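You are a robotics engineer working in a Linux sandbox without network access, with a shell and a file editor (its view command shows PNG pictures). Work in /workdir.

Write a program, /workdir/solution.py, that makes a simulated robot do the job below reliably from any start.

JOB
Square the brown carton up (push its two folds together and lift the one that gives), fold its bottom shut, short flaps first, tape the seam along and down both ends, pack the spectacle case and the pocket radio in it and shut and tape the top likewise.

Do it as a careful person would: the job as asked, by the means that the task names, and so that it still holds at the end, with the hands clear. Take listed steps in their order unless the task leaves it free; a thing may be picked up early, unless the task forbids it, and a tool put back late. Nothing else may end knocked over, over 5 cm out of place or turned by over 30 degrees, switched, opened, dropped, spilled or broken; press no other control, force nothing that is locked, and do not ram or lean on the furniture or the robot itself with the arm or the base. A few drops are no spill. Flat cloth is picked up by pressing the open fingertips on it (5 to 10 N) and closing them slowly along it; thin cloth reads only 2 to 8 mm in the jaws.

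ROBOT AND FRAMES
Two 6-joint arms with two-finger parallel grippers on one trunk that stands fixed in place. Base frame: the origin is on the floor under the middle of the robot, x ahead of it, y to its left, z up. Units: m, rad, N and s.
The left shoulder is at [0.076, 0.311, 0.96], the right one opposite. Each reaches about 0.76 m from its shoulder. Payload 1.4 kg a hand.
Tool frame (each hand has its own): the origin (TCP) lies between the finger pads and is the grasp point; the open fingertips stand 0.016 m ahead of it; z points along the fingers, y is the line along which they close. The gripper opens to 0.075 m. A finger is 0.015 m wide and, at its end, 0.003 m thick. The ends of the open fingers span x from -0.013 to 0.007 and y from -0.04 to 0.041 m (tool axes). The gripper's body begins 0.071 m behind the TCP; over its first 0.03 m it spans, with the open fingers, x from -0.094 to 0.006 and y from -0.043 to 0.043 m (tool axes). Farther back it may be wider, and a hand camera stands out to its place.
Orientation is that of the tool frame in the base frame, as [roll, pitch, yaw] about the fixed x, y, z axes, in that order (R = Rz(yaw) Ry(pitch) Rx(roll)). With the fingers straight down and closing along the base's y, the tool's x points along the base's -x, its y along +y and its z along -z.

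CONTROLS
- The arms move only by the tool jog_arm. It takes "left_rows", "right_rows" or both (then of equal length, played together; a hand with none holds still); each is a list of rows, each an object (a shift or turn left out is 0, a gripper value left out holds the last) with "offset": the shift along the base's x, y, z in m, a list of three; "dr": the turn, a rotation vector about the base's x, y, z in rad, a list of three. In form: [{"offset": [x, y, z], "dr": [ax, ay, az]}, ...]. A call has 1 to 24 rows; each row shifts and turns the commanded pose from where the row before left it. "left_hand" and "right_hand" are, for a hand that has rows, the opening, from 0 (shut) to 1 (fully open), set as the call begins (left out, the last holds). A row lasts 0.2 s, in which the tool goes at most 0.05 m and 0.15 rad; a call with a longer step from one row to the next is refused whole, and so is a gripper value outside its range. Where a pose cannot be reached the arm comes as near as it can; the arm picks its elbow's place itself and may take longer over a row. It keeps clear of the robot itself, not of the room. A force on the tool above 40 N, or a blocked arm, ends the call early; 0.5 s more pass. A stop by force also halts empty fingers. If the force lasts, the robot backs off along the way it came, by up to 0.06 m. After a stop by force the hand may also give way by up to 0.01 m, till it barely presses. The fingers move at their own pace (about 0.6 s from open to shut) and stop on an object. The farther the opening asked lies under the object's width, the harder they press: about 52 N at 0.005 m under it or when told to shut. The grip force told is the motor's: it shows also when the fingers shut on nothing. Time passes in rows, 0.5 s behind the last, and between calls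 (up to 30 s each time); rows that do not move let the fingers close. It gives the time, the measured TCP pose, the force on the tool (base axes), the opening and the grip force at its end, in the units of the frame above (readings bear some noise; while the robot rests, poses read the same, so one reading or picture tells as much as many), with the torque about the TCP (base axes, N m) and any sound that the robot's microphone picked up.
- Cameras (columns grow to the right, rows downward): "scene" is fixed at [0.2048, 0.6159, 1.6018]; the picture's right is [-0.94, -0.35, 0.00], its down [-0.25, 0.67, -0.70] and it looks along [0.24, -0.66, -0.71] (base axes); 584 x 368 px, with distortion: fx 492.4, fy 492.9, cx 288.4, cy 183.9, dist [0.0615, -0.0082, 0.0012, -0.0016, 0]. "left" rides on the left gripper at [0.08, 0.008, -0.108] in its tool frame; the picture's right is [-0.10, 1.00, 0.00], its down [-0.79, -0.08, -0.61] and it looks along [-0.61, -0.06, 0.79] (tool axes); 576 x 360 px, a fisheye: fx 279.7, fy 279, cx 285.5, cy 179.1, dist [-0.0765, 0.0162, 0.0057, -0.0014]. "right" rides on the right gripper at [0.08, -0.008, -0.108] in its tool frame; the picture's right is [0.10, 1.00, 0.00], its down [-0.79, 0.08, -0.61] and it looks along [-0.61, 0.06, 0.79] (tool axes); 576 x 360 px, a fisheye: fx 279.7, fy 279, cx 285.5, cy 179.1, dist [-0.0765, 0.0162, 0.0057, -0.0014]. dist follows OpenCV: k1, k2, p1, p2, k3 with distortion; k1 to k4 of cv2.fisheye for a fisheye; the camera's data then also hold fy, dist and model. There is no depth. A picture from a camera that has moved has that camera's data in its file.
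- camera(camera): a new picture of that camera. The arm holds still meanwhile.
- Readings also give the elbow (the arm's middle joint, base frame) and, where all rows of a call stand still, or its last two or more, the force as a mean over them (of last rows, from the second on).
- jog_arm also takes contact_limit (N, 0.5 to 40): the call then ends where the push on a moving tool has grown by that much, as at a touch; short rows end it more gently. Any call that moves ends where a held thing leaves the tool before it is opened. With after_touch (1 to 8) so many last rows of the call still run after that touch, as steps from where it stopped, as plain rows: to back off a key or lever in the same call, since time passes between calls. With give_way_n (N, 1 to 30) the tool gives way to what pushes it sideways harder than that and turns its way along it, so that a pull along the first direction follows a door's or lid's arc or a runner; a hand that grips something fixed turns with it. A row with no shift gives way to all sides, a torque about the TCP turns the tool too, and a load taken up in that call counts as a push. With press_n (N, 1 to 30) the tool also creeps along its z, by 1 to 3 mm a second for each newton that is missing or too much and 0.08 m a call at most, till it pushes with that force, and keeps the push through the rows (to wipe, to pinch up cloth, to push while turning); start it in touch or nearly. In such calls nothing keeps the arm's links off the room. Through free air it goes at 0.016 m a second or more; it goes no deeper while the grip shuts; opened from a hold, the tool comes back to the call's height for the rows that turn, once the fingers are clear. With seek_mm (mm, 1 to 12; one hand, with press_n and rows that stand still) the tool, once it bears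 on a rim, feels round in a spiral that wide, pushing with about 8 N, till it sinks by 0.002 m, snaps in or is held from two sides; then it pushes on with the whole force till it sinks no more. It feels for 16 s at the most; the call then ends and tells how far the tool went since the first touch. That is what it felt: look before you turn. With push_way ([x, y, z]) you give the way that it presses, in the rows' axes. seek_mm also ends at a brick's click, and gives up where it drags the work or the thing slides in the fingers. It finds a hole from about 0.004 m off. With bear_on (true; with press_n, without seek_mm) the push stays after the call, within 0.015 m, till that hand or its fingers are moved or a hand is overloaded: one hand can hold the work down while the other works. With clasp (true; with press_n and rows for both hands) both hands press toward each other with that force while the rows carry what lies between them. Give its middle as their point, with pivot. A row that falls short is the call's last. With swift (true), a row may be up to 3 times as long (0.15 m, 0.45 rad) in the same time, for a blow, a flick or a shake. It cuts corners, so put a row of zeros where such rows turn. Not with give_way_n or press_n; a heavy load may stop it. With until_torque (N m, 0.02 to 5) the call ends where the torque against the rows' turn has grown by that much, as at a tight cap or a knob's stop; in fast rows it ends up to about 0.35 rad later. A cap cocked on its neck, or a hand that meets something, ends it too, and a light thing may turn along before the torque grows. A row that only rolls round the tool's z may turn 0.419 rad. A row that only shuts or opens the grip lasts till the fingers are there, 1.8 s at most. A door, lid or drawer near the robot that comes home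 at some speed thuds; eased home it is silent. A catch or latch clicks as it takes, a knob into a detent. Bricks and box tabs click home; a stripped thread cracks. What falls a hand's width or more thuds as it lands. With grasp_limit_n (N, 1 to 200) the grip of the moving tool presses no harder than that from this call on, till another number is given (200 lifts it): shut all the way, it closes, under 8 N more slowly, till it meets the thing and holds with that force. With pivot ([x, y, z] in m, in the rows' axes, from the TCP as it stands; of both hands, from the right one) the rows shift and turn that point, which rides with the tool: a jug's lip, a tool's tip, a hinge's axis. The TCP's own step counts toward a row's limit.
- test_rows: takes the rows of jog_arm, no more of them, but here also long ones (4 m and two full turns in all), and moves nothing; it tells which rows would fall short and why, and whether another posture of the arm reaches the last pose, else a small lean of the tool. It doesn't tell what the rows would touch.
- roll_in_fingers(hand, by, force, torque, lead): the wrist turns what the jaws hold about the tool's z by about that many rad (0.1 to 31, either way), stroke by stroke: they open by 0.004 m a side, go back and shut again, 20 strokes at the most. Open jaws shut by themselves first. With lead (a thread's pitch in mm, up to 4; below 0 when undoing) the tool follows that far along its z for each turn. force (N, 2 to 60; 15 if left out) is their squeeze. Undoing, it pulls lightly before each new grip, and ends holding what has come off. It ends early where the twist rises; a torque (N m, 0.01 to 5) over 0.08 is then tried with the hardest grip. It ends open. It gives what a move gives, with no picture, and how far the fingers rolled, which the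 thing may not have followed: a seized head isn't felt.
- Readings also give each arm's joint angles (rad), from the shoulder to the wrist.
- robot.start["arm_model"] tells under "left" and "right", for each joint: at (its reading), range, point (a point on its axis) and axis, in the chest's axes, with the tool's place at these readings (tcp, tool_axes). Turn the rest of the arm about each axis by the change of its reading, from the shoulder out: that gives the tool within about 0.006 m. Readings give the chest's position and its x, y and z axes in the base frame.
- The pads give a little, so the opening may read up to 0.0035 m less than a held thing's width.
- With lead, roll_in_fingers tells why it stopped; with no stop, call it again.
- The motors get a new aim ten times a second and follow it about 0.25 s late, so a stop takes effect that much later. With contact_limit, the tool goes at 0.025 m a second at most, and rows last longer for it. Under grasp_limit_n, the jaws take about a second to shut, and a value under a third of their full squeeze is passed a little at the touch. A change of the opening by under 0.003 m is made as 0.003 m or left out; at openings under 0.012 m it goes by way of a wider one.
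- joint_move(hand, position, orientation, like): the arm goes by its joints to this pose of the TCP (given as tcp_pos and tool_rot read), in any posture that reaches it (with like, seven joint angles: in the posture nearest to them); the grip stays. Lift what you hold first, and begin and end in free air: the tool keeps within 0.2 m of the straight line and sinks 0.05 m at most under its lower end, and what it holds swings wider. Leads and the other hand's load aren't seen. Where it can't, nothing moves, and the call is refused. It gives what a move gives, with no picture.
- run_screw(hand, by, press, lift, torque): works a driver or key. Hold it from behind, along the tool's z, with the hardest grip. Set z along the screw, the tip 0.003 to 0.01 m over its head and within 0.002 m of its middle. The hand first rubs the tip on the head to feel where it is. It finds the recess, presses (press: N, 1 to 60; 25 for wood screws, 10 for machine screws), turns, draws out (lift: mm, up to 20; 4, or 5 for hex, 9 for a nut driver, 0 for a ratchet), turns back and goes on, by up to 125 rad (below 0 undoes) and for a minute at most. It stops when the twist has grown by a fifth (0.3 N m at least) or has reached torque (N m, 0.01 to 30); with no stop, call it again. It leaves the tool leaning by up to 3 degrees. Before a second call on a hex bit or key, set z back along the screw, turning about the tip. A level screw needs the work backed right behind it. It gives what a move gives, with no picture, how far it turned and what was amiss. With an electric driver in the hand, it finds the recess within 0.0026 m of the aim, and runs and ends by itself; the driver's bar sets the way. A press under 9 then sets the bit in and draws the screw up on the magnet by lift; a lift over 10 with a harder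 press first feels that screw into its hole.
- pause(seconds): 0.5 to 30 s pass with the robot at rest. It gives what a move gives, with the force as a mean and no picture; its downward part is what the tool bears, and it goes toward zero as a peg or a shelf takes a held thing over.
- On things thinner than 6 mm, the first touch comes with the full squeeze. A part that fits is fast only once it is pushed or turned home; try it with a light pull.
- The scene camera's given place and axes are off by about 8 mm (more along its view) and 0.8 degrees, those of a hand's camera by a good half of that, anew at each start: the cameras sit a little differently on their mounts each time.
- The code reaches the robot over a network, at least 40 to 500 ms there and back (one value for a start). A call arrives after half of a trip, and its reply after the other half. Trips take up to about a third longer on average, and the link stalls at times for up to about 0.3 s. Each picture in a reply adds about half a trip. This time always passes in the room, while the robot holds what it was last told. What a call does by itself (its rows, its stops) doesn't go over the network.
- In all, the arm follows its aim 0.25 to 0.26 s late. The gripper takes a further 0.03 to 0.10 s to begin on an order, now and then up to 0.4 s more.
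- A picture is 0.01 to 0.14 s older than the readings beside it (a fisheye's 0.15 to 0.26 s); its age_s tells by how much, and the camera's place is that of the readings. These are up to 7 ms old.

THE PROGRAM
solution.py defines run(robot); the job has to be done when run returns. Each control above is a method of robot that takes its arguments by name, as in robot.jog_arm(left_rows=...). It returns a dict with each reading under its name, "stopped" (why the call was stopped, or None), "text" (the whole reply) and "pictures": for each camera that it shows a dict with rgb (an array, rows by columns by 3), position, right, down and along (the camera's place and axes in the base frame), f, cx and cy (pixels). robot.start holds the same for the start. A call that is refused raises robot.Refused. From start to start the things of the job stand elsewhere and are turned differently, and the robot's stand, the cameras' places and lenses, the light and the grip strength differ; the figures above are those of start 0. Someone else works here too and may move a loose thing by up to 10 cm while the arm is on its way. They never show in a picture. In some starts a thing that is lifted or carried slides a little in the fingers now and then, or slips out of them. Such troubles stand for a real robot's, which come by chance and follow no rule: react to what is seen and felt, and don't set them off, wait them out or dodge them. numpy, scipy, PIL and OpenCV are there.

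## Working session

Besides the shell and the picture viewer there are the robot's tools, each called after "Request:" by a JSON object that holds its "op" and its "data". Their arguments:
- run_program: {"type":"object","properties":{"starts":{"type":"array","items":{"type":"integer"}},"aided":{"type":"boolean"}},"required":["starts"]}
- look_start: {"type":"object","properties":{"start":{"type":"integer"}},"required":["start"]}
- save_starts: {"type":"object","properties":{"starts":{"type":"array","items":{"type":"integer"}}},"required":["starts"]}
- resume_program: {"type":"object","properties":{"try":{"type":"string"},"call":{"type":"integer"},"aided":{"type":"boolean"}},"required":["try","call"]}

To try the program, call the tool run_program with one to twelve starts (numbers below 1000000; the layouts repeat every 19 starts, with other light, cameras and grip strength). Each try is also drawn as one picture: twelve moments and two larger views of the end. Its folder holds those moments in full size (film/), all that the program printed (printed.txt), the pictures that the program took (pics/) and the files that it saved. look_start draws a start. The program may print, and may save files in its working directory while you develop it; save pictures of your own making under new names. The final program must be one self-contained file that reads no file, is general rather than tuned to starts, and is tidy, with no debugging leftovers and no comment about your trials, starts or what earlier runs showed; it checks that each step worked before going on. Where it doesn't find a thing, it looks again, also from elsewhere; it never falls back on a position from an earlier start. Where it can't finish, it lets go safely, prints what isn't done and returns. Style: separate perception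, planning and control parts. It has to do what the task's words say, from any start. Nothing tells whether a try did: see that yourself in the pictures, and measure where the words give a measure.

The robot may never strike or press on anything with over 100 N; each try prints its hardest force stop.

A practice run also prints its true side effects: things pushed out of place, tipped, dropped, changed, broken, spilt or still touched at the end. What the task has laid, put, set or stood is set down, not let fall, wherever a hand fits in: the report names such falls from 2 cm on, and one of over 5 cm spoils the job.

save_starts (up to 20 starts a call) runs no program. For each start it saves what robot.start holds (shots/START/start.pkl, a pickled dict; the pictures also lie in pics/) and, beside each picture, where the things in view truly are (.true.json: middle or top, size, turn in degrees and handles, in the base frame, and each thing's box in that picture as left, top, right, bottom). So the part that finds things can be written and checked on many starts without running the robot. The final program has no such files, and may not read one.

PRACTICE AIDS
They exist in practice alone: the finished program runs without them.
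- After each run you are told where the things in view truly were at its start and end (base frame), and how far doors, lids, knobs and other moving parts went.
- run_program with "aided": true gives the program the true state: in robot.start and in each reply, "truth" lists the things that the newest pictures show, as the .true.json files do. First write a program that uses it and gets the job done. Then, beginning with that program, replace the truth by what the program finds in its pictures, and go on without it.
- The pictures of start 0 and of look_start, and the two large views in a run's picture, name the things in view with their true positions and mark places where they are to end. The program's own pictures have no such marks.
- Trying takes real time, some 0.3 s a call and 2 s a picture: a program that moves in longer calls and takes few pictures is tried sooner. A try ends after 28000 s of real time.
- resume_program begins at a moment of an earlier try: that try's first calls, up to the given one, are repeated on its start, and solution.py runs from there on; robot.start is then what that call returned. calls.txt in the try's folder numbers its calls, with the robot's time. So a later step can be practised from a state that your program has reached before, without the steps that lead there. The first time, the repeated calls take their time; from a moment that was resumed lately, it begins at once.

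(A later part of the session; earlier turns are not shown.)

Request:
{"op": "run_program", "data": {"starts": [1012,1013,1014,1015,1016,1017,1018,1019,1020,1021,1022,1026]}}

```text
start 1012: the program ran to its end; ended at 853 s after 626 calls; force stops 0; side effects: none; picture: runs/122_start1012/film.png
truly, at the start (base frame, m): brown carton middle [0.502, 0.021, 0.737], turned -77.0 degrees; spectacle case middle [0.554, 0.228, 0.757], turned 80.0 degrees; brown carton inside top [0.464, 0.012, 0.813], turned -77.0 degrees; pocket radio middle [0.571, 0.308, 0.77], turned 166.0 degrees; brown carton front bottom flap middle [0.42, 0.002, 0.737], turned to 0.0 degrees (shut 90.0, open 0.0); brown carton left bottom flap middle [0.416, 0.037, 0.743], turned to 0.0 degrees (shut 90.0, open 0.0); brown carton back bottom flap middle [0.454, -0.144, 0.746], turned to 0.0 degrees (shut 90.0, open 0.0); brown carton right bottom flap middle [0.466, -0.178, 0.739], turned to -0.0 degrees (shut 90.0, open 0.0); brown carton left wall middle [0.494, 0.055, 0.743], turned to 2.0 degrees (shut 90.0, open 0.0); brown carton back wall middle [0.536, -0.126, 0.746], turned to 178.0 degrees (shut 90.0, open 0.0); brown carton right wall middle [0.544, -0.16, 0.739], turned to 2.0 degrees (shut 90.0, open 0.0); brown carton left top flap middle [0.572, 0.073, 0.743], turned to 0.0 degrees (shut 90.0, open 0.0); brown carton front top flap middle [0.584, 0.039, 0.737], turned to 0.0 degrees (shut 90.0, open 0.0); brown carton back top flap middle [0.617, -0.107, 0.746], turned to 0.0 degrees (shut 90.0, open 0.0)
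truly, at the end (base frame, m): brown carton middle [0.508, -0.069, 0.782], turned -54.0 degrees; spectacle case middle [0.491, -0.126, 0.76], turned 37.0 degrees; brown carton inside top [0.446, -0.114, 0.743], turned -54.0 degrees; pocket radio middle [0.627, 0.11, 0.75], turned 150.0 degrees; brown carton left top flap middle [0.382, -0.027, 0.862], turned to 0.0 degrees (shut 90.0, open 0.0); brown carton back top flap middle [0.388, -0.165, 0.866], turned to 0.7 degrees (shut 90.0, open 0.0); brown carton left wall middle [0.382, -0.027, 0.782], turned to 87.4 degrees (shut 90.0, open 0.0); brown carton back wall middle [0.388, -0.165, 0.782], turned to 92.6 degrees (shut 90.0, open 0.0); brown carton front top flap middle [0.508, -0.069, 0.866], turned to -0.3 degrees (shut 90.0, open 0.0); brown carton left bottom flap middle [0.405, -0.057, 0.741], turned to 90.0 degrees (shut 90.0, open 0.0); brown carton back bottom flap middle [0.419, -0.143, 0.737], turned to 90.0 degrees (shut 90.0, open 0.0); brown carton right top flap middle [0.514, -0.207, 0.862], turned to -0.1 degrees (shut 90.0, open 0.0); brown carton front bottom flap middle [0.477, -0.092, 0.737], turned to 90.3 degrees (shut 90.0, open 0.0); brown carton right bottom flap middle [0.49, -0.177, 0.741], turned to 90.0 degrees (shut 90.0, open 0.0); brown carton right wall middle [0.514, -0.207, 0.782], turned to 87.4 degrees (shut 90.0, open 0.0)
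truly, parts that move: brown carton front bottom flap turns from 90 (shut) to 0 (open) degrees: 0 at the start, -1.9 to 90.5 on the way, 90.3 at the end; brown carton left bottom flap turns from 90 (shut) to 0 (open) degrees: 0 at the start, 0 to 159.5 on the way, 90 at the end; brown carton back bottom flap turns from 90 (shut) to 0 (open) degrees: 0 at the start, -8.8 to 90.2 on the way, 90 at the end; brown carton right bottom flap turns from 90 (shut) to 0 (open) degrees: -0 at the start, -0 to 157.7 on the way, 90 at the end; brown carton left wall turns from 90 (shut) to 0 (open) degrees: 2 at the start, 2 to 135 on the way, 87.4 at the end; brown carton back wall turns from 90 (shut) to 0 (open) degrees: 178 at the start, 45 to 178 on the way, 92.6 at the end; brown carton right wall turns from 90 (shut) to 0 (open) degrees: 2 at the start, 2 to 135 on the way, 87.4 at the end; brown carton left top flap turns from 90 (shut) to 0 (open) degrees: 0 at the start, 0 to 0 on the way, 0 at the end
Trouble: stopped in row 5 (left hand): the held thing left the tool; the commanded pose is now the measured one.
Trouble: the pocket radio is not to be seen as it should be.
Trouble: the pocket radio is not to be seen as it should be.
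Trouble: the pocket radio is not to be seen as it should be.
Trouble: the pocket radio is not to be seen as it should be.
Not done: packing the pocket radio; folding the top shut; taping the top; putting the tape gun back; putting the tray back; taking the hands clear.

start 1013: the program ran to its end; ended at 1370 s after 674 calls; force stops 0; side effects: none; picture: runs/122_start1013/film.png
truly, at the start (base frame, m): brown carton middle [0.465, -0.201, 0.737], turned -82.0 degrees; spectacle case middle [0.49, 0.11, 0.757], turned 99.0 degrees; brown carton inside top [0.425, -0.206, 0.813], turned -82.0 degrees; pocket radio middle [0.48, 0.191, 0.77], turned -175.0 degrees; brown carton left bottom flap middle [0.381, -0.177, 0.743], turned to 0.0 degrees (shut 90.0, open 0.0); brown carton front bottom flap middle [0.382, -0.212, 0.737], turned to 0.0 degrees (shut 90.0, open 0.0); brown carton left wall middle [0.46, -0.166, 0.743], turned to 2.0 degrees (shut 90.0, open 0.0); brown carton back bottom flap middle [0.401, -0.361, 0.746], turned to 0.0 degrees (shut 90.0, open 0.0); brown carton back wall middle [0.484, -0.35, 0.746], turned to 178.0 degrees (shut 90.0, open 0.0); brown carton left top flap middle [0.539, -0.156, 0.743], turned to 0.0 degrees (shut 90.0, open 0.0); brown carton front top flap middle [0.548, -0.19, 0.737], turned to 0.0 degrees (shut 90.0, open 0.0); brown carton back top flap middle [0.567, -0.339, 0.746], turned to 0.0 degrees (shut 90.0, open 0.0); lost property tray middle [0.485, 0.15, 0.742], turned 97.0 degrees
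truly, at the end (base frame, m): brown carton middle [0.548, -0.02, 0.782], turned -35.0 degrees; brown carton back top flap middle [0.48, -0.113, 0.828], turned to 90.2 degrees (shut 90.0, open 0.0); brown carton back wall middle [0.458, -0.144, 0.782], turned to 89.8 degrees (shut 90.0, open 0.0); brown carton left top flap middle [0.442, -0.039, 0.818], turned to 99.3 degrees (shut 90.0, open 0.0); brown carton left wall middle [0.412, -0.017, 0.782], turned to 90.2 degrees (shut 90.0, open 0.0); brown carton right top flap middle [0.563, -0.125, 0.824], turned to 90.0 degrees (shut 90.0, open 0.0); brown carton front top flap middle [0.526, -0.051, 0.828], turned to 90.3 degrees (shut 90.0, open 0.0); lost property tray middle [0.486, 0.15, 0.742], turned 97.0 degrees
truly, parts that move: brown carton left bottom flap turns from 90 (shut) to 0 (open) degrees: 0 at the start, 0 to 155.3 on the way, 89.7 at the end; brown carton front bottom flap turns from 90 (shut) to 0 (open) degrees: 0 at the start, -0.9 to 90.4 on the way, 90 at the end; brown carton left wall turns from 90 (shut) to 0 (open) degrees: 2 at the start, 2 to 135 on the way, 90.2 at the end; brown carton back bottom flap turns from 90 (shut) to 0 (open) degrees: 0 at the start, -8.2 to 90.2 on the way, 90 at the end; brown carton back wall turns from 90 (shut) to 0 (open) degrees: 178 at the start, 45 to 178 on the way, 89.8 at the end; brown carton left top flap turns from 90 (shut) to 0 (open) degrees: 0 at the start, 0 to 163.7 on the way, 99.3 at the end; brown carton front top flap turns from 90 (shut) to 0 (open) degrees: 0 at the start, -8.6 to 90.3 on the way, 90.3 at the end; brown carton back top flap turns from 90 (shut) to 0 (open) degrees: 0 at the start, -1 to 90.3 on the way, 90.2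 at the end
The carton is packed and taped.

start 1014: the program ran to its end; ended at 1267 s after 791 calls; force stops 0; side effects: none; picture: runs/122_start1014/film.png
truly, at the start (base frame, m): brown carton middle [0.471, -0.179, 0.737], turned -89.0 degrees; spectacle case middle [0.583, 0.137, 0.757], turned -141.0 degrees; brown carton inside top [0.431, -0.18, 0.813], turned -89.0 degrees; pocket radio middle [0.518, 0.088, 0.77], turned -55.0 degrees; brown carton front bottom flap middle [0.387, -0.18, 0.737], turned to 0.0 degrees (shut 90.0, open 0.0); brown carton left bottom flap middle [0.39, -0.145, 0.743], turned to 0.0 degrees (shut 90.0, open 0.0); brown carton back bottom flap middle [0.39, -0.33, 0.746], turned to 0.0 degrees (shut 90.0, open 0.0); brown carton left wall middle [0.47, -0.144, 0.743], turned to 2.0 degrees (shut 90.0, open 0.0); brown carton back wall middle [0.474, -0.329, 0.746], turned to 178.0 degrees (shut 90.0, open 0.0); brown carton left top flap middle [0.55, -0.142, 0.743], turned to 0.0 degrees (shut 90.0, open 0.0); brown carton front top flap middle [0.555, -0.177, 0.737], turned to 0.0 degrees (shut 90.0, open 0.0); brown carton back top flap middle [0.557, -0.327, 0.746], turned to 0.0 degrees (shut 90.0, open 0.0); lost property tray middle [0.551, 0.113, 0.742], turned -143.0 degrees; carton leaflet middle [0.768, -0.26, 0.868], turned -86.0 degrees
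truly, at the end (base frame, m): brown carton middle [0.551, -0.035, 0.782], turned -49.0 degrees; brown carton back top flap middle [0.464, -0.111, 0.828], turned to 90.2 degrees (shut 90.0, open 0.0); brown carton back wall middle [0.435, -0.136, 0.782], turned to 89.7 degrees (shut 90.0, open 0.0); brown carton left top flap middle [0.444, -0.03, 0.818], turned to 99.0 degrees (shut 90.0, open 0.0); brown carton right top flap middle [0.542, -0.14, 0.824], turned to 89.9 degrees (shut 90.0, open 0.0); brown carton front top flap middle [0.522, -0.06, 0.828], turned to 90.3 degrees (shut 90.0, open 0.0); brown carton left wall middle [0.419, -0.002, 0.782], turned to 90.3 degrees (shut 90.0, open 0.0); brown carton left bottom flap middle [0.444, -0.03, 0.74], turned to 89.7 degrees (shut 90.0, open 0.0); lost property tray middle [0.553, 0.108, 0.742], turned -141.0 degrees; carton leaflet middle [0.768, -0.26, 0.868], turned -86.0 degrees
truly, parts that move: brown carton front bottom flap turns from 90 (shut) to 0 (open) degrees: 0 at the start, -2.3 to 90.4 on the way, 89.9 at the end; brown carton left bottom flap turns from 90 (shut) to 0 (open) degrees: 0 at the start, 0 to 159.7 on the way, 89.7 at the end; brown carton back bottom flap turns from 90 (shut) to 0 (open) degrees: 0 at the start, -9.5 to 90.4 on the way, 90 at the end; brown carton left wall turns from 90 (shut) to 0 (open) degrees: 2 at the start, 2 to 135 on the way, 90.3 at the end; brown carton back wall turns from 90 (shut) to 0 (open) degrees: 178 at the start, 45 to 178 on the way, 89.7 at the end; brown carton left top flap turns from 90 (shut) to 0 (open) degrees: 0 at the start, 0 to 163.6 on the way, 99 at the end; brown carton front top flap turns from 90 (shut) to 0 (open) degrees: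 0 at the start, -10.6 to 90.3 on the way, 90.3 at the end; brown carton back top flap turns from 90 (shut) to 0 (open) degrees: 0 at the start, -1 to 90.3 on the way, 90.2 at the end
The carton is packed and taped.

start 1015: the program ran to its end; ended at 1156 s after 703 calls; force stops 0; side effects: none; picture: runs/122_start1015/film.png
truly, at the start (base frame, m): brown carton middle [0.479, 0.015, 0.737], turned -93.0 degrees; spectacle case middle [0.58, 0.296, 0.757], turned -105.0 degrees; brown carton inside top [0.44, 0.017, 0.813], turned -93.0 degrees; pocket radio middle [0.556, 0.218, 0.77], turned -19.0 degrees; brown carton back bottom flap middle [0.389, -0.131, 0.746], turned to 0.0 degrees (shut 90.0, open 0.0); brown carton front bottom flap middle [0.396, 0.019, 0.737], turned to 0.0 degrees (shut 90.0, open 0.0); brown carton back wall middle [0.473, -0.135, 0.746], turned to 178.0 degrees (shut 90.0, open 0.0); brown carton left bottom flap middle [0.401, 0.054, 0.743], turned to 0.0 degrees (shut 90.0, open 0.0); brown carton left wall middle [0.481, 0.05, 0.743], turned to 2.0 degrees (shut 90.0, open 0.0); brown carton back top flap middle [0.556, -0.138, 0.746], turned to 0.0 degrees (shut 90.0, open 0.0); brown carton front top flap middle [0.563, 0.011, 0.737], turned to 0.0 degrees (shut 90.0, open 0.0); brown carton left top flap middle [0.561, 0.047, 0.743], turned to 0.0 degrees (shut 90.0, open 0.0)
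truly, at the end (base frame, m): brown carton middle [0.558, -0.022, 0.782], turned -33.0 degrees; brown carton left top flap middle [0.454, -0.047, 0.818], turned to 99.8 degrees (shut 90.0, open 0.0); brown carton left wall middle [0.422, -0.026, 0.782], turned to 90.3 degrees (shut 90.0, open 0.0); brown carton back top flap middle [0.495, -0.119, 0.828], turned to 90.3 degrees (shut 90.0, open 0.0); brown carton back wall middle [0.474, -0.151, 0.782], turned to 89.7 degrees (shut 90.0, open 0.0); brown carton front top flap middle [0.538, -0.054, 0.828], turned to 90.3 degrees (shut 90.0, open 0.0)
truly, parts that move: brown carton back bottom flap turns from 90 (shut) to 0 (open) degrees: 0 at the start, -7.3 to 90.5 on the way, 90 at the end; brown carton front bottom flap turns from 90 (shut) to 0 (open) degrees: 0 at the start, -2 to 90.5 on the way, 90 at the end; brown carton back wall turns from 90 (shut) to 0 (open) degrees: 178 at the start, 45 to 178 on the way, 89.7 at the end; brown carton left bottom flap turns from 90 (shut) to 0 (open) degrees: 0 at the start, 0 to 159.6 on the way, 89.7 at the end; brown carton left wall turns from 90 (shut) to 0 (open) degrees: 2 at the start, 2 to 135 on the way, 90.3 at the end; brown carton back top flap turns from 90 (shut) to 0 (open) degrees: 0 at the start, -0.8 to 90.3 on the way, 90.3 at the end; brown carton front top flap turns from 90 (shut) to 0 (open) degrees: 0 at the start, -6.4 to 90.3 on the way, 90.3 at the end; brown carton left top flap turns from 90 (shut) to 0 (open) degrees: 0 at the start, 0 to 165.2 on the way, 99.8 at the end
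The carton is packed and taped.

start 1016: the program ran to its end; ended at 1298 s after 674 calls; force stops 0; side effects: none; picture: runs/122_start1016/film.png
truly, at the start (base frame, m): brown carton middle [0.42, -0.101, 0.737], turned -86.0 degrees; spectacle case middle [0.501, 0.217, 0.757], turned 129.0 degrees; brown carton inside top [0.381, -0.104, 0.813], turned -86.0 degrees; pocket radio middle [0.452, 0.283, 0.77], turned -145.0 degrees; brown carton front bottom flap middle [0.336, -0.107, 0.737], turned to 0.0 degrees (shut 90.0, open 0.0); brown carton left bottom flap middle [0.338, -0.072, 0.743], turned to 0.0 degrees (shut 90.0, open 0.0); brown carton back bottom flap middle [0.347, -0.257, 0.746], turned to 0.0 degrees (shut 90.0, open 0.0); brown carton left wall middle [0.418, -0.066, 0.743], turned to 2.0 degrees (shut 90.0, open 0.0); brown carton back wall middle [0.43, -0.251, 0.746], turned to 178.0 degrees (shut 90.0, open 0.0); brown carton right bottom flap middle [0.353, -0.291, 0.739], turned to -0.0 degrees (shut 90.0, open 0.0); brown carton right wall middle [0.433, -0.286, 0.739], turned to 2.0 degrees (shut 90.0, open 0.0); brown carton left top flap middle [0.497, -0.061, 0.743], turned to 0.0 degrees (shut 90.0, open 0.0); brown carton front top flap middle [0.504, -0.096, 0.737], turned to 0.0 degrees (shut 90.0, open 0.0); brown carton back top flap middle [0.514, -0.245, 0.746], turned to 0.0 degrees (shut 90.0, open 0.0); brown carton right top flap middle [0.512, -0.28, 0.739], turned to -0.0 degrees (shut 90.0, open 0.0); lost property tray middle [0.477, 0.249, 0.742], turned 127.0 degrees
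truly, at the end (base frame, m): brown carton middle [0.53, -0.05, 0.782], turned -42.0 degrees; brown carton back top flap middle [0.452, -0.135, 0.828], turned to 90.0 degrees (shut 90.0, open 0.0); brown carton left top flap middle [0.423, -0.057, 0.818], turned to 99.4 degrees (shut 90.0, open 0.0); brown carton back wall middle [0.426, -0.163, 0.782], turned to 89.8 degrees (shut 90.0, open 0.0); brown carton left wall middle [0.395, -0.031, 0.782], turned to 90.2 degrees (shut 90.0, open 0.0); brown carton front top flap middle [0.504, -0.078, 0.828], turned to 90.3 degrees (shut 90.0, open 0.0); brown carton right top flap middle [0.533, -0.156, 0.824], turned to 89.9 degrees (shut 90.0, open 0.0); brown carton right wall middle [0.561, -0.182, 0.782], turned to 90.2 degrees (shut 90.0, open 0.0); lost property tray middle [0.477, 0.249, 0.742], turned 127.0 degrees; carton leaflet middle [0.723, -0.155, 0.868], turned -104.0 degrees
truly, parts that move: brown carton front bottom flap turns from 90 (shut) to 0 (open) degrees: 0 at the start, -1.4 to 90.5 on the way, 90 at the end; brown carton left bottom flap turns from 90 (shut) to 0 (open) degrees: 0 at the start, 0 to 161.7 on the way, 89.7 at the end; brown carton back bottom flap turns from 90 (shut) to 0 (open) degrees: 0 at the start, -8.5 to 90.5 on the way, 90 at the end; brown carton left wall turns from 90 (shut) to 0 (open) degrees: 2 at the start, 2 to 135 on the way, 90.2 at the end; brown carton back wall turns from 90 (shut) to 0 (open) degrees: 178 at the start, 45 to 178 on the way, 89.8 at the end; brown carton right bottom flap turns from 90 (shut) to 0 (open) degrees: -0 at the start, -0.1 to 163.4 on the way, 89.7 at the end; brown carton right wall turns from 90 (shut) to 0 (open) degrees: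 2 at the start, 2 to 135 on the way, 90.2 at the end; brown carton left top flap turns from 90 (shut) to 0 (open) degrees: 0 at the start, 0 to 164.2 on the way, 99.4 at the end
The carton is packed and taped.

start 1017: the program ran to its end; ended at 1166 s after 698 calls; force stops 0; side effects: none; picture: runs/122_start1017/film.png
truly, at the start (base frame, m): brown carton middle [0.413, -0.128, 0.737], turned -108.0 degrees; spectacle case middle [0.457, 0.122, 0.757], turned 118.0 degrees; brown carton inside top [0.375, -0.116, 0.813], turned -108.0 degrees; pocket radio middle [0.42, 0.196, 0.77], turned -156.0 degrees; brown carton back bottom flap middle [0.288, -0.245, 0.746], turned to 0.0 degrees (shut 90.0, open 0.0); brown carton front bottom flap middle [0.333, -0.102, 0.737], turned to 0.0 degrees (shut 90.0, open 0.0); brown carton left bottom flap middle [0.347, -0.07, 0.743], turned to 0.0 degrees (shut 90.0, open 0.0); brown carton right bottom flap middle [0.281, -0.28, 0.739], turned to -0.0 degrees (shut 90.0, open 0.0); brown carton back wall middle [0.368, -0.27, 0.746], turned to 178.0 degrees (shut 90.0, open 0.0); brown carton left wall middle [0.424, -0.094, 0.743], turned to 2.0 degrees (shut 90.0, open 0.0); brown carton back top flap middle [0.447, -0.296, 0.746], turned to 0.0 degrees (shut 90.0, open 0.0); brown carton front top flap middle [0.493, -0.153, 0.737], turned to 0.0 degrees (shut 90.0, open 0.0); brown carton left top flap middle [0.5, -0.118, 0.743], turned to 0.0 degrees (shut 90.0, open 0.0); lost property tray middle [0.439, 0.158, 0.742], turned 116.0 degrees
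truly, at the end (base frame, m): brown carton middle [0.546, -0.018, 0.782], turned -37.0 degrees; brown carton back top flap middle [0.476, -0.109, 0.828], turned to 90.3 degrees (shut 90.0, open 0.0); brown carton left top flap middle [0.44, -0.035, 0.818], turned to 99.0 degrees (shut 90.0, open 0.0); brown carton back wall middle [0.453, -0.14, 0.782], turned to 89.7 degrees (shut 90.0, open 0.0); brown carton left wall middle [0.41, -0.012, 0.782], turned to 90.3 degrees (shut 90.0, open 0.0); brown carton front top flap middle [0.523, -0.048, 0.828], turned to 90.3 degrees (shut 90.0, open 0.0); lost property tray middle [0.439, 0.159, 0.742], turned 116.0 degrees
truly, parts that move: brown carton back bottom flap turns from 90 (shut) to 0 (open) degrees: 0 at the start, -7.8 to 90.3 on the way, 90 at the end; brown carton front bottom flap turns from 90 (shut) to 0 (open) degrees: 0 at the start, -1.7 to 90.4 on the way, 90 at the end; brown carton left bottom flap turns from 90 (shut) to 0 (open) degrees: 0 at the start, 0 to 154.9 on the way, 89.7 at the end; brown carton right bottom flap turns from 90 (shut) to 0 (open) degrees: -0 at the start, -0 to 163.1 on the way, 89.7 at the end; brown carton back wall turns from 90 (shut) to 0 (open) degrees: 178 at the start, 45 to 178 on the way, 89.7 at the end; brown carton left wall turns from 90 (shut) to 0 (open) degrees: 2 at the start, 2 to 135 on the way, 90.3 at the end; brown carton back top flap turns from 90 (shut) to 0 (open) degrees: 0 at the start, -1.6 to 90.3 on the way, 90.3 at the end; brown carton front top flap turns from 90 (shut) to 0 (open) degrees: 0 at the start, -7.7 to 90.3 on the way, 90.3 at the end
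The carton is packed and taped.

start 1018: the program ran to its end; ended at 1155 s after 700 calls; force stops 0; side effects: none; picture: runs/122_start1018/film.png
truly, at the start (base frame, m): brown carton middle [0.494, -0.051, 0.737], turned -87.0 degrees; spectacle case middle [0.577, 0.24, 0.757], turned 114.0 degrees; brown carton inside top [0.455, -0.053, 0.813], turned -87.0 degrees; pocket radio middle [0.546, 0.316, 0.77], turned -160.0 degrees; brown carton back bottom flap middle [0.418, -0.205, 0.746], turned to 0.0 degrees (shut 90.0, open 0.0); brown carton front bottom flap middle [0.411, -0.055, 0.737], turned to 0.0 degrees (shut 90.0, open 0.0); brown carton left bottom flap middle [0.413, -0.02, 0.743], turned to 0.0 degrees (shut 90.0, open 0.0); brown carton back wall middle [0.502, -0.201, 0.746], turned to 178.0 degrees (shut 90.0, open 0.0); brown carton left wall middle [0.493, -0.016, 0.743], turned to 2.0 degrees (shut 90.0, open 0.0); brown carton back top flap middle [0.586, -0.197, 0.746], turned to 0.0 degrees (shut 90.0, open 0.0); brown carton front top flap middle [0.578, -0.047, 0.737], turned to 0.0 degrees (shut 90.0, open 0.0); brown carton left top flap middle [0.572, -0.012, 0.743], turned to 0.0 degrees (shut 90.0, open 0.0)
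truly, at the end (base frame, m): brown carton middle [0.543, -0.021, 0.782], turned -37.0 degrees; brown carton left top flap middle [0.436, -0.036, 0.818], turned to 99.3 degrees (shut 90.0, open 0.0); brown carton back top flap middle [0.472, -0.112, 0.828], turned to 90.2 degrees (shut 90.0, open 0.0); brown carton back wall middle [0.448, -0.142, 0.782], turned to 89.8 degrees (shut 90.0, open 0.0); brown carton left wall middle [0.407, -0.013, 0.782], turned to 90.2 degrees (shut 90.0, open 0.0); brown carton front top flap middle [0.519, -0.051, 0.828], turned to 90.1 degrees (shut 90.0, open 0.0)
truly, parts that move: brown carton back bottom flap turns from 90 (shut) to 0 (open) degrees: 0 at the start, -8.1 to 90.1 on the way, 90 at the end; brown carton front bottom flap turns from 90 (shut) to 0 (open) degrees: 0 at the start, -2.6 to 90.4 on the way, 90 at the end; brown carton left bottom flap turns from 90 (shut) to 0 (open) degrees: 0 at the start, 0 to 154.5 on the way, 89.7 at the end; brown carton back wall turns from 90 (shut) to 0 (open) degrees: 178 at the start, 45 to 178 on the way, 89.8 at the end; brown carton left wall turns from 90 (shut) to 0 (open) degrees: 2 at the start, 2 to 135 on the way, 90.2 at the end; brown carton back top flap turns from 90 (shut) to 0 (open) degrees: 0 at the start, -0.7 to 90.3 on the way, 90.2 at the end; brown carton front top flap turns from 90 (shut) to 0 (open) degrees: 0 at the start, -7 to 90.1 on the way, 90.1 at the end; brown carton left top flap turns from 90 (shut) to 0 (open) degrees: 0 at the start, 0 to 164.7 on the way, 99.3 at the end
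The carton is packed and taped.

start 1019: the program ran to its end; ended at 1549 s after 753 calls; force stops 0; side effects: none; picture: runs/122_start1019/film.png
truly, at the start (base frame, m): brown carton middle [0.532, -0.202, 0.737], turned -92.0 degrees; spectacle case middle [0.5, 0.057, 0.757], turned 117.0 degrees; brown carton inside top [0.492, -0.2, 0.813], turned -92.0 degrees; pocket radio middle [0.465, 0.131, 0.77], turned -157.0 degrees; brown carton front bottom flap middle [0.448, -0.198, 0.737], turned to 0.0 degrees (shut 90.0, open 0.0); brown carton back bottom flap middle [0.442, -0.348, 0.746], turned to 0.0 degrees (shut 90.0, open 0.0); brown carton left bottom flap middle [0.454, -0.163, 0.743], turned to 0.0 degrees (shut 90.0, open 0.0); brown carton back wall middle [0.526, -0.351, 0.746], turned to 178.0 degrees (shut 90.0, open 0.0); brown carton left wall middle [0.533, -0.167, 0.743], turned to 2.0 degrees (shut 90.0, open 0.0); brown carton left top flap middle [0.613, -0.17, 0.743], turned to 0.0 degrees (shut 90.0, open 0.0); brown carton front top flap middle [0.616, -0.205, 0.737], turned to 0.0 degrees (shut 90.0, open 0.0); brown carton back top flap middle [0.61, -0.355, 0.746], turned to 0.0 degrees (shut 90.0, open 0.0); lost property tray middle [0.483, 0.093, 0.742], turned 115.0 degrees
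truly, at the end (base frame, m): brown carton middle [0.591, -0.091, 0.782], turned -65.0 degrees; brown carton back top flap middle [0.486, -0.139, 0.828], turned to 90.2 degrees (shut 90.0, open 0.0); brown carton back wall middle [0.451, -0.155, 0.782], turned to 89.9 degrees (shut 90.0, open 0.0); brown carton right top flap middle [0.553, -0.189, 0.824], turned to 89.9 degrees (shut 90.0, open 0.0); brown carton left top flap middle [0.489, -0.056, 0.818], turned to 99.3 degrees (shut 90.0, open 0.0); brown carton front top flap middle [0.556, -0.107, 0.828], turned to 90.1 degrees (shut 90.0, open 0.0); brown carton right wall middle [0.568, -0.224, 0.782], turned to 90.1 degrees (shut 90.0, open 0.0); brown carton left wall middle [0.474, -0.022, 0.782], turned to 90.1 degrees (shut 90.0, open 0.0); lost property tray middle [0.491, 0.088, 0.742], turned 117.0 degrees
truly, parts that move: brown carton front bottom flap turns from 90 (shut) to 0 (open) degrees: 0 at the start, -1.7 to 90.5 on the way, 89.9 at the end; brown carton back bottom flap turns from 90 (shut) to 0 (open) degrees: 0 at the start, -9.4 to 90.2 on the way, 90 at the end; brown carton left bottom flap turns from 90 (shut) to 0 (open) degrees: 0 at the start, 0 to 159 on the way, 89.7 at the end; brown carton back wall turns from 90 (shut) to 0 (open) degrees: 178 at the start, 45 to 178 on the way, 89.9 at the end; brown carton left wall turns from 90 (shut) to 0 (open) degrees: 2 at the start, 2 to 135 on the way, 90.1 at the end; brown carton left top flap turns from 90 (shut) to 0 (open) degrees: 0 at the start, 0 to 164 on the way, 99.3 at the end; brown carton front top flap turns from 90 (shut) to 0 (open) degrees: 0 at the start, -8 to 90.1 on the way, 90.1 at the end; brown carton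 back top flap turns from 90 (shut) to 0 (open) degrees: 0 at the start, -0.4 to 90.3 on the way, 90.2 at the end
The carton is packed and taped.

start 1020: the program ran to its end; ended at 1357 s after 768 calls; force stops 0; side effects: none; picture: runs/122_start1020/film.png
truly, at the start (base frame, m): brown carton middle [0.472, -0.227, 0.737], turned -106.0 degrees; spectacle case middle [0.483, 0.152, 0.757], turned -154.0 degrees; brown carton inside top [0.434, -0.216, 0.813], turned -106.0 degrees; pocket radio middle [0.408, 0.119, 0.77], turned -68.0 degrees; brown carton back bottom flap middle [0.35, -0.348, 0.746], turned to 0.0 degrees (shut 90.0, open 0.0); brown carton front bottom flap middle [0.391, -0.204, 0.737], turned to 0.0 degrees (shut 90.0, open 0.0); brown carton left bottom flap middle [0.405, -0.171, 0.743], turned to 0.0 degrees (shut 90.0, open 0.0); brown carton back wall middle [0.43, -0.371, 0.746], turned to 178.0 degrees (shut 90.0, open 0.0); brown carton left wall middle [0.482, -0.193, 0.743], turned to 2.0 degrees (shut 90.0, open 0.0); brown carton back top flap middle [0.511, -0.394, 0.746], turned to 0.0 degrees (shut 90.0, open 0.0); brown carton front top flap middle [0.552, -0.25, 0.737], turned to 0.0 degrees (shut 90.0, open 0.0); brown carton left top flap middle [0.558, -0.215, 0.743], turned to 0.0 degrees (shut 90.0, open 0.0); lost property tray middle [0.446, 0.136, 0.742], turned -156.0 degrees; red tape gun middle [0.47, -0.61, 0.764], turned 10.0 degrees
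truly, at the end (base frame, m): brown carton middle [0.58, -0.059, 0.782], turned -66.0 degrees; brown carton back wall middle [0.438, -0.119, 0.782], turned to 89.2 degrees (shut 90.0, open 0.0); brown carton back top flap middle [0.473, -0.103, 0.828], turned to 90.2 degrees (shut 90.0, open 0.0); brown carton right top flap middle [0.54, -0.156, 0.824], turned to 89.9 degrees (shut 90.0, open 0.0); brown carton right wall middle [0.554, -0.191, 0.782], turned to 90.8 degrees (shut 90.0, open 0.0); brown carton left top flap middle [0.479, -0.021, 0.818], turned to 99.1 degrees (shut 90.0, open 0.0); brown carton front top flap middle [0.545, -0.074, 0.828], turned to 90.2 degrees (shut 90.0, open 0.0); brown carton left wall middle [0.464, 0.013, 0.782], turned to 90.8 degrees (shut 90.0, open 0.0); lost property tray middle [0.448, 0.147, 0.742], turned -156.0 degrees; red tape gun middle [0.471, -0.612, 0.764], turned 9.0 degrees
truly, parts that move: brown carton back bottom flap turns from 90 (shut) to 0 (open) degrees: 0 at the start, -8.8 to 90.3 on the way, 90 at the end; brown carton front bottom flap turns from 90 (shut) to 0 (open) degrees: 0 at the start, -2.4 to 90.5 on the way, 90 at the end; brown carton left bottom flap turns from 90 (shut) to 0 (open) degrees: 0 at the start, 0 to 160.1 on the way, 89.7 at the end; brown carton back wall turns from 90 (shut) to 0 (open) degrees: 178 at the start, 45 to 178 on the way, 89.2 at the end; brown carton left wall turns from 90 (shut) to 0 (open) degrees: 2 at the start, 2 to 135 on the way, 90.8 at the end; brown carton back top flap turns from 90 (shut) to 0 (open) degrees: 0 at the start, -0.9 to 90.3 on the way, 90.2 at the end; brown carton front top flap turns from 90 (shut) to 0 (open) degrees: 0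 at the start, -8.3 to 90.2 on the way, 90.2 at the end; brown carton left top flap turns from 90 (shut) to 0 (open) degrees: 0 at the start, 0 to 163.6 on the way, 99.1 at the end
The carton is packed and taped.

start 1021: the program ran to its end; ended at 1160 s after 738 calls; force stops 0; side effects: none; picture: runs/122_start1021/film.png
truly, at the start (base frame, m): brown carton middle [0.472, -0.085, 0.737], turned -77.0 degrees; spectacle case middle [0.486, 0.201, 0.757], turned -89.0 degrees; brown carton inside top [0.433, -0.094, 0.813], turned -77.0 degrees; pocket radio middle [0.484, 0.119, 0.77], turned -3.0 degrees; brown carton front bottom flap middle [0.39, -0.104, 0.737], turned to 0.0 degrees (shut 90.0, open 0.0); brown carton left bottom flap middle [0.386, -0.069, 0.743], turned to 0.0 degrees (shut 90.0, open 0.0); brown carton back bottom flap middle [0.423, -0.25, 0.746], turned to 0.0 degrees (shut 90.0, open 0.0); brown carton left wall middle [0.464, -0.051, 0.743], turned to 2.0 degrees (shut 90.0, open 0.0); brown carton back wall middle [0.505, -0.232, 0.746], turned to 178.0 degrees (shut 90.0, open 0.0); brown carton left top flap middle [0.542, -0.034, 0.743], turned to 0.0 degrees (shut 90.0, open 0.0); brown carton front top flap middle [0.554, -0.067, 0.737], turned to 0.0 degrees (shut 90.0, open 0.0); brown carton back top flap middle [0.587, -0.213, 0.746], turned to 0.0 degrees (shut 90.0, open 0.0); lost property tray middle [0.485, 0.161, 0.742], turned -91.0 degrees
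truly, at the end (base frame, m): brown carton middle [0.548, -0.024, 0.782], turned -36.0 degrees; brown carton back top flap middle [0.477, -0.115, 0.828], turned to 90.2 degrees (shut 90.0, open 0.0); brown carton left top flap middle [0.44, -0.042, 0.818], turned to 99.3 degrees (shut 90.0, open 0.0); brown carton back wall middle [0.454, -0.146, 0.782], turned to 88.7 degrees (shut 90.0, open 0.0); brown carton left wall middle [0.41, -0.02, 0.782], turned to 91.3 degrees (shut 90.0, open 0.0); brown carton front top flap middle [0.525, -0.055, 0.828], turned to 89.8 degrees (shut 90.0, open 0.0); lost property tray middle [0.489, 0.159, 0.742], turned -90.0 degrees
truly, parts that move: brown carton front bottom flap turns from 90 (shut) to 0 (open) degrees: 0 at the start, -1.8 to 90.5 on the way, 90 at the end; brown carton left bottom flap turns from 90 (shut) to 0 (open) degrees: 0 at the start, 0 to 158.1 on the way, 89.7 at the end; brown carton back bottom flap turns from 90 (shut) to 0 (open) degrees: 0 at the start, -9.6 to 90.2 on the way, 90 at the end; brown carton left wall turns from 90 (shut) to 0 (open) degrees: 2 at the start, 2 to 135 on the way, 91.3 at the end; brown carton back wall turns from 90 (shut) to 0 (open) degrees: 178 at the start, 45 to 178 on the way, 88.7 at the end; brown carton left top flap turns from 90 (shut) to 0 (open) degrees: 0 at the start, 0 to 164.2 on the way, 99.3 at the end; brown carton front top flap turns from 90 (shut) to 0 (open) degrees: 0 at the start, -9 to 89.8 on the way, 89.8 at the end; brown carton back top flap turns from 90 (shut) to 0 (open) degrees: 0 at the start, -1 to 90.3 on the way, 90.2 at the end
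The carton is packed and taped.

start 1022: the program ran to its end; ended at 1247 s after 770 calls; force stops 0; side effects: none; picture: runs/122_start1022/film.png
truly, at the start (base frame, m): brown carton middle [0.526, -0.253, 0.737], turned -84.0 degrees; spectacle case middle [0.528, 0.08, 0.757], turned -45.0 degrees; brown carton inside top [0.487, -0.257, 0.813], turned -84.0 degrees; pocket radio middle [0.584, 0.021, 0.77], turned 41.0 degrees; brown carton left bottom flap middle [0.443, -0.226, 0.743], turned to 0.0 degrees (shut 90.0, open 0.0); brown carton front bottom flap middle [0.443, -0.261, 0.737], turned to 0.0 degrees (shut 90.0, open 0.0); brown carton back bottom flap middle [0.458, -0.41, 0.746], turned to 0.0 degrees (shut 90.0, open 0.0); brown carton left wall middle [0.522, -0.218, 0.743], turned to 2.0 degrees (shut 90.0, open 0.0); brown carton back wall middle [0.541, -0.402, 0.746], turned to 178.0 degrees (shut 90.0, open 0.0); brown carton left top flap middle [0.602, -0.21, 0.743], turned to 0.0 degrees (shut 90.0, open 0.0); brown carton front top flap middle [0.609, -0.244, 0.737], turned to 0.0 degrees (shut 90.0, open 0.0); brown carton back top flap middle [0.624, -0.394, 0.746], turned to 0.0 degrees (shut 90.0, open 0.0)
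truly, at the end (base frame, m): brown carton middle [0.505, -0.078, 0.782], turned -47.0 degrees; brown carton back top flap middle [0.42, -0.156, 0.828], turned to 90.2 degrees (shut 90.0, open 0.0); brown carton back wall middle [0.391, -0.182, 0.782], turned to 90.1 degrees (shut 90.0, open 0.0); brown carton right top flap middle [0.498, -0.185, 0.824], turned to 90.0 degrees (shut 90.0, open 0.0); brown carton left top flap middle [0.398, -0.076, 0.824], turned to 90.0 degrees (shut 90.0, open 0.0); brown carton front top flap middle [0.477, -0.104, 0.828], turned to 90.3 degrees (shut 90.0, open 0.0); brown carton right wall middle [0.524, -0.213, 0.782], turned to 89.9 degrees (shut 90.0, open 0.0); brown carton left wall middle [0.372, -0.048, 0.782], turned to 89.9 degrees (shut 90.0, open 0.0); brown carton left bottom flap middle [0.398, -0.076, 0.74], turned to 89.7 degrees (shut 90.0, open 0.0); lost property tray middle [0.557, 0.051, 0.742], turned -48.0 degrees
truly, parts that move: brown carton left bottom flap turns from 90 (shut) to 0 (open) degrees: 0 at the start, 0 to 161 on the way, 89.7 at the end; brown carton front bottom flap turns from 90 (shut) to 0 (open) degrees: 0 at the start, -1.5 to 90.5 on the way, 90 at the end; brown carton back bottom flap turns from 90 (shut) to 0 (open) degrees: 0 at the start, -9 to 90.5 on the way, 90 at the end; brown carton left wall turns from 90 (shut) to 0 (open) degrees: 2 at the start, 2 to 135 on the way, 89.9 at the end; brown carton back wall turns from 90 (shut) to 0 (open) degrees: 178 at the start, 45 to 178 on the way, 90.1 at the end; brown carton left top flap turns from 90 (shut) to 0 (open) degrees: 0 at the start, 0 to 126 on the way, 90 at the end; brown carton front top flap turns from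 90 (shut) to 0 (open) degrees: 0 at the start, -8.2 to 90.3 on the way, 90.3 at the end; brown carton back top flap turns from 90 (shut) to 0 (open) degrees: 0 at the start, -1.2 to 90.3 on the way, 90.2 at the end
The carton is packed and taped.

start 1026: the program ran to its end; ended at 1105 s after 707 calls; force stops 0; side effects: none; picture: runs/122_start1026/film.png
truly, at the start (base frame, m): spectacle case middle [0.456, 0.22, 0.757], turned 0.0 degrees; brown carton inside top [0.486, -0.071, 0.813], turned -121.0 degrees; pocket radio middle [0.538, 0.217, 0.77], turned 86.0 degrees; brown carton back bottom flap middle [0.371, -0.177, 0.746], turned to 0.0 degrees (shut 90.0, open 0.0); brown carton right bottom flap middle [0.357, -0.209, 0.739], turned to -0.0 degrees (shut 90.0, open 0.0); brown carton back wall middle [0.443, -0.22, 0.746], turned to 178.0 degrees (shut 90.0, open 0.0); brown carton front bottom flap middle [0.448, -0.048, 0.737], turned to 0.0 degrees (shut 90.0, open 0.0); brown carton right wall middle [0.425, -0.25, 0.739], turned to 2.0 degrees (shut 90.0, open 0.0); brown carton left bottom flap middle [0.47, -0.02, 0.743], turned to 0.0 degrees (shut 90.0, open 0.0); brown carton left wall middle [0.538, -0.061, 0.743], turned to 2.0 degrees (shut 90.0, open 0.0); brown carton back top flap middle [0.515, -0.263, 0.746], turned to 0.0 degrees (shut 90.0, open 0.0); brown carton right top flap middle [0.494, -0.291, 0.739], turned to -0.0 degrees (shut 90.0, open 0.0); brown carton front top flap middle [0.592, -0.134, 0.737], turned to 0.0 degrees (shut 90.0, open 0.0); brown carton left top flap middle [0.607, -0.102, 0.743], turned to 0.0 degrees (shut 90.0, open 0.0); lost property tray middle [0.496,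 0.218, 0.742], turned -2.0 degrees
truly, at the end (base frame, m): brown carton middle [0.557, -0.021, 0.782], turned -38.0 degrees; brown carton left top flap middle [0.451, -0.037, 0.82], turned to 96.5 degrees (shut 90.0, open 0.0); brown carton back top flap middle [0.486, -0.112, 0.828], turned to 90.3 degrees (shut 90.0, open 0.0); brown carton back wall middle [0.462, -0.142, 0.782], turned to 89.7 degrees (shut 90.0, open 0.0); brown carton left wall middle [0.421, -0.013, 0.782], turned to 90.3 degrees (shut 90.0, open 0.0); brown carton front top flap middle [0.534, -0.051, 0.828], turned to 90.3 degrees (shut 90.0, open 0.0); brown carton right top flap middle [0.568, -0.126, 0.824], turned to 90.0 degrees (shut 90.0, open 0.0); brown carton right wall middle [0.598, -0.15, 0.782], turned to 90.3 degrees (shut 90.0, open 0.0); lost property tray middle [0.496, 0.218, 0.742], turned -2.0 degrees
truly, parts that move: brown carton back bottom flap turns from 90 (shut) to 0 (open) degrees: 0 at the start, -9.2 to 90.4 on the way, 90 at the end; brown carton right bottom flap turns from 90 (shut) to 0 (open) degrees: -0 at the start, -0 to 161.2 on the way, 89.7 at the end; brown carton back wall turns from 90 (shut) to 0 (open) degrees: 178 at the start, 45 to 178 on the way, 89.7 at the end; brown carton front bottom flap turns from 90 (shut) to 0 (open) degrees: 0 at the start, -2 to 90.5 on the way, 90 at the end; brown carton right wall turns from 90 (shut) to 0 (open) degrees: 2 at the start, 2 to 135 on the way, 90.3 at the end; brown carton left bottom flap turns from 90 (shut) to 0 (open) degrees: 0 at the start, 0 to 162.4 on the way, 89.7 at the end; brown carton left wall turns from 90 (shut) to 0 (open) degrees: 2 at the start, 2 to 135 on the way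, 90.3 at the end; brown carton back top flap turns from 90 (shut) to 0 (open) degrees: 0 at the start, -0.9 to 90.3 on the way, 90.3 at the end
The carton is packed and taped.
```

```bash
cd /workdir; cmp solution.py dev/final_2.py && echo same; ls runs | tail -15; ls runs/122_start1013 runs/122_start1013/film
```

```text
same
119_start1007
120_start1007
121_start1007
122_start1012
122_start1013
122_start1014
122_start1015
122_start1016
122_start1017
122_start1018
122_start1019
122_start1020
122_start1021
122_start1022
122_start1026
runs/122_start1013:
calls.txt
film
film.png
pics
printed.txt
solution.py

runs/122_start1013/film:
00_0s.png
01_90s.png
02_213s.png
03_412s.png
04_505s.png
05_711s.png
06_835s.png
07_941s.png
08_1082s.png
09_1167s.png
10_1320s.png
11_1370s.png
```

View /workdir/runs/122_start1013/film.png

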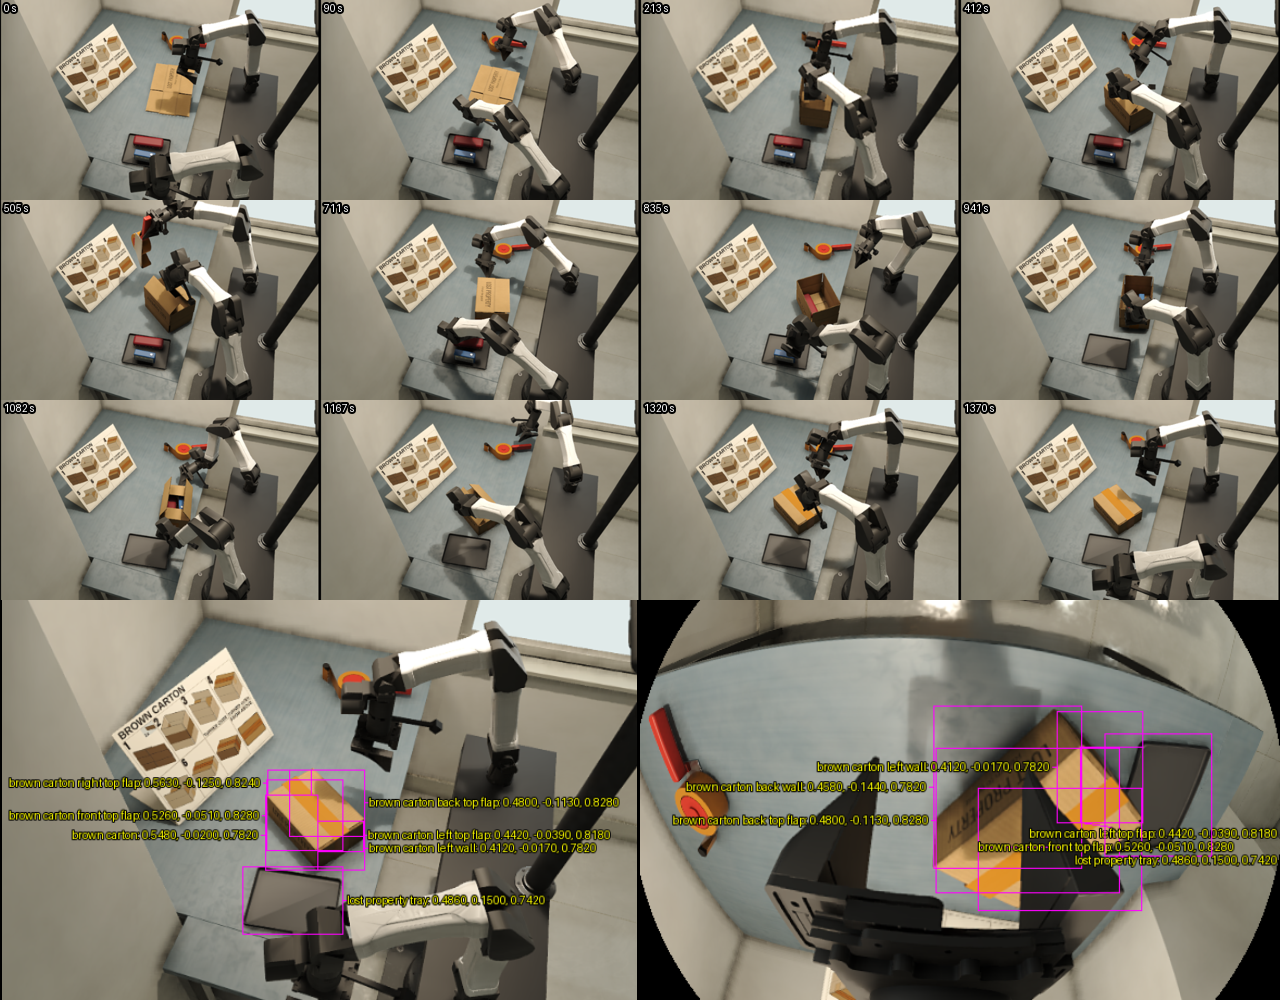

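```bash
cd /workdir; cat runs/122_start1013/printed.txt; echo ------; cat runs/122_start1012/printed.txt; python -c "
from PIL import Image
print(Image.open('runs/122_start1013/film.png').size, Image.open('runs/122_start1013/film/11_1370s.png').size)"
```

```text
The carton is packed and taped.
------
Trouble: stopped in row 5 (left hand): the held thing left the tool; the commanded pose is now the measured one.
Trouble: the pocket radio is not to be seen as it should be.
Trouble: the pocket radio is not to be seen as it should be.
Trouble: the pocket radio is not to be seen as it should be.
Trouble: the pocket radio is not to be seen as it should be.
Not done: packing the pocket radio; folding the top shut; taping the top; putting the tape gun back; putting the tray back; taking the hands clear.
(1280, 1000) (640, 400)
```

```bash
cd /workdir; cat > /tmp/m.py <<'E'
import glob,sys
from PIL import Image, ImageDraw
runs=sorted(glob.glob('runs/122_start*'))
W,H=420,330
out=Image.new('RGB',(W*4,H*3))
for i,r in enumerate(runs):
    f=sorted(glob.glob(r+'/film/*.png'))[-1]
    im=Image.open(f).convert('RGB').crop((180,50,460,270)).resize((W,H),Image.LANCZOS)
    ImageDraw.Draw(im).text((4,4),r[-4:],fill='yellow')
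    out.paste(im,((i%4)*W,(i//4)*H))
out.save('/tmp/ends.png')
E
python /tmp/m.py
```

```text
(no output)
```

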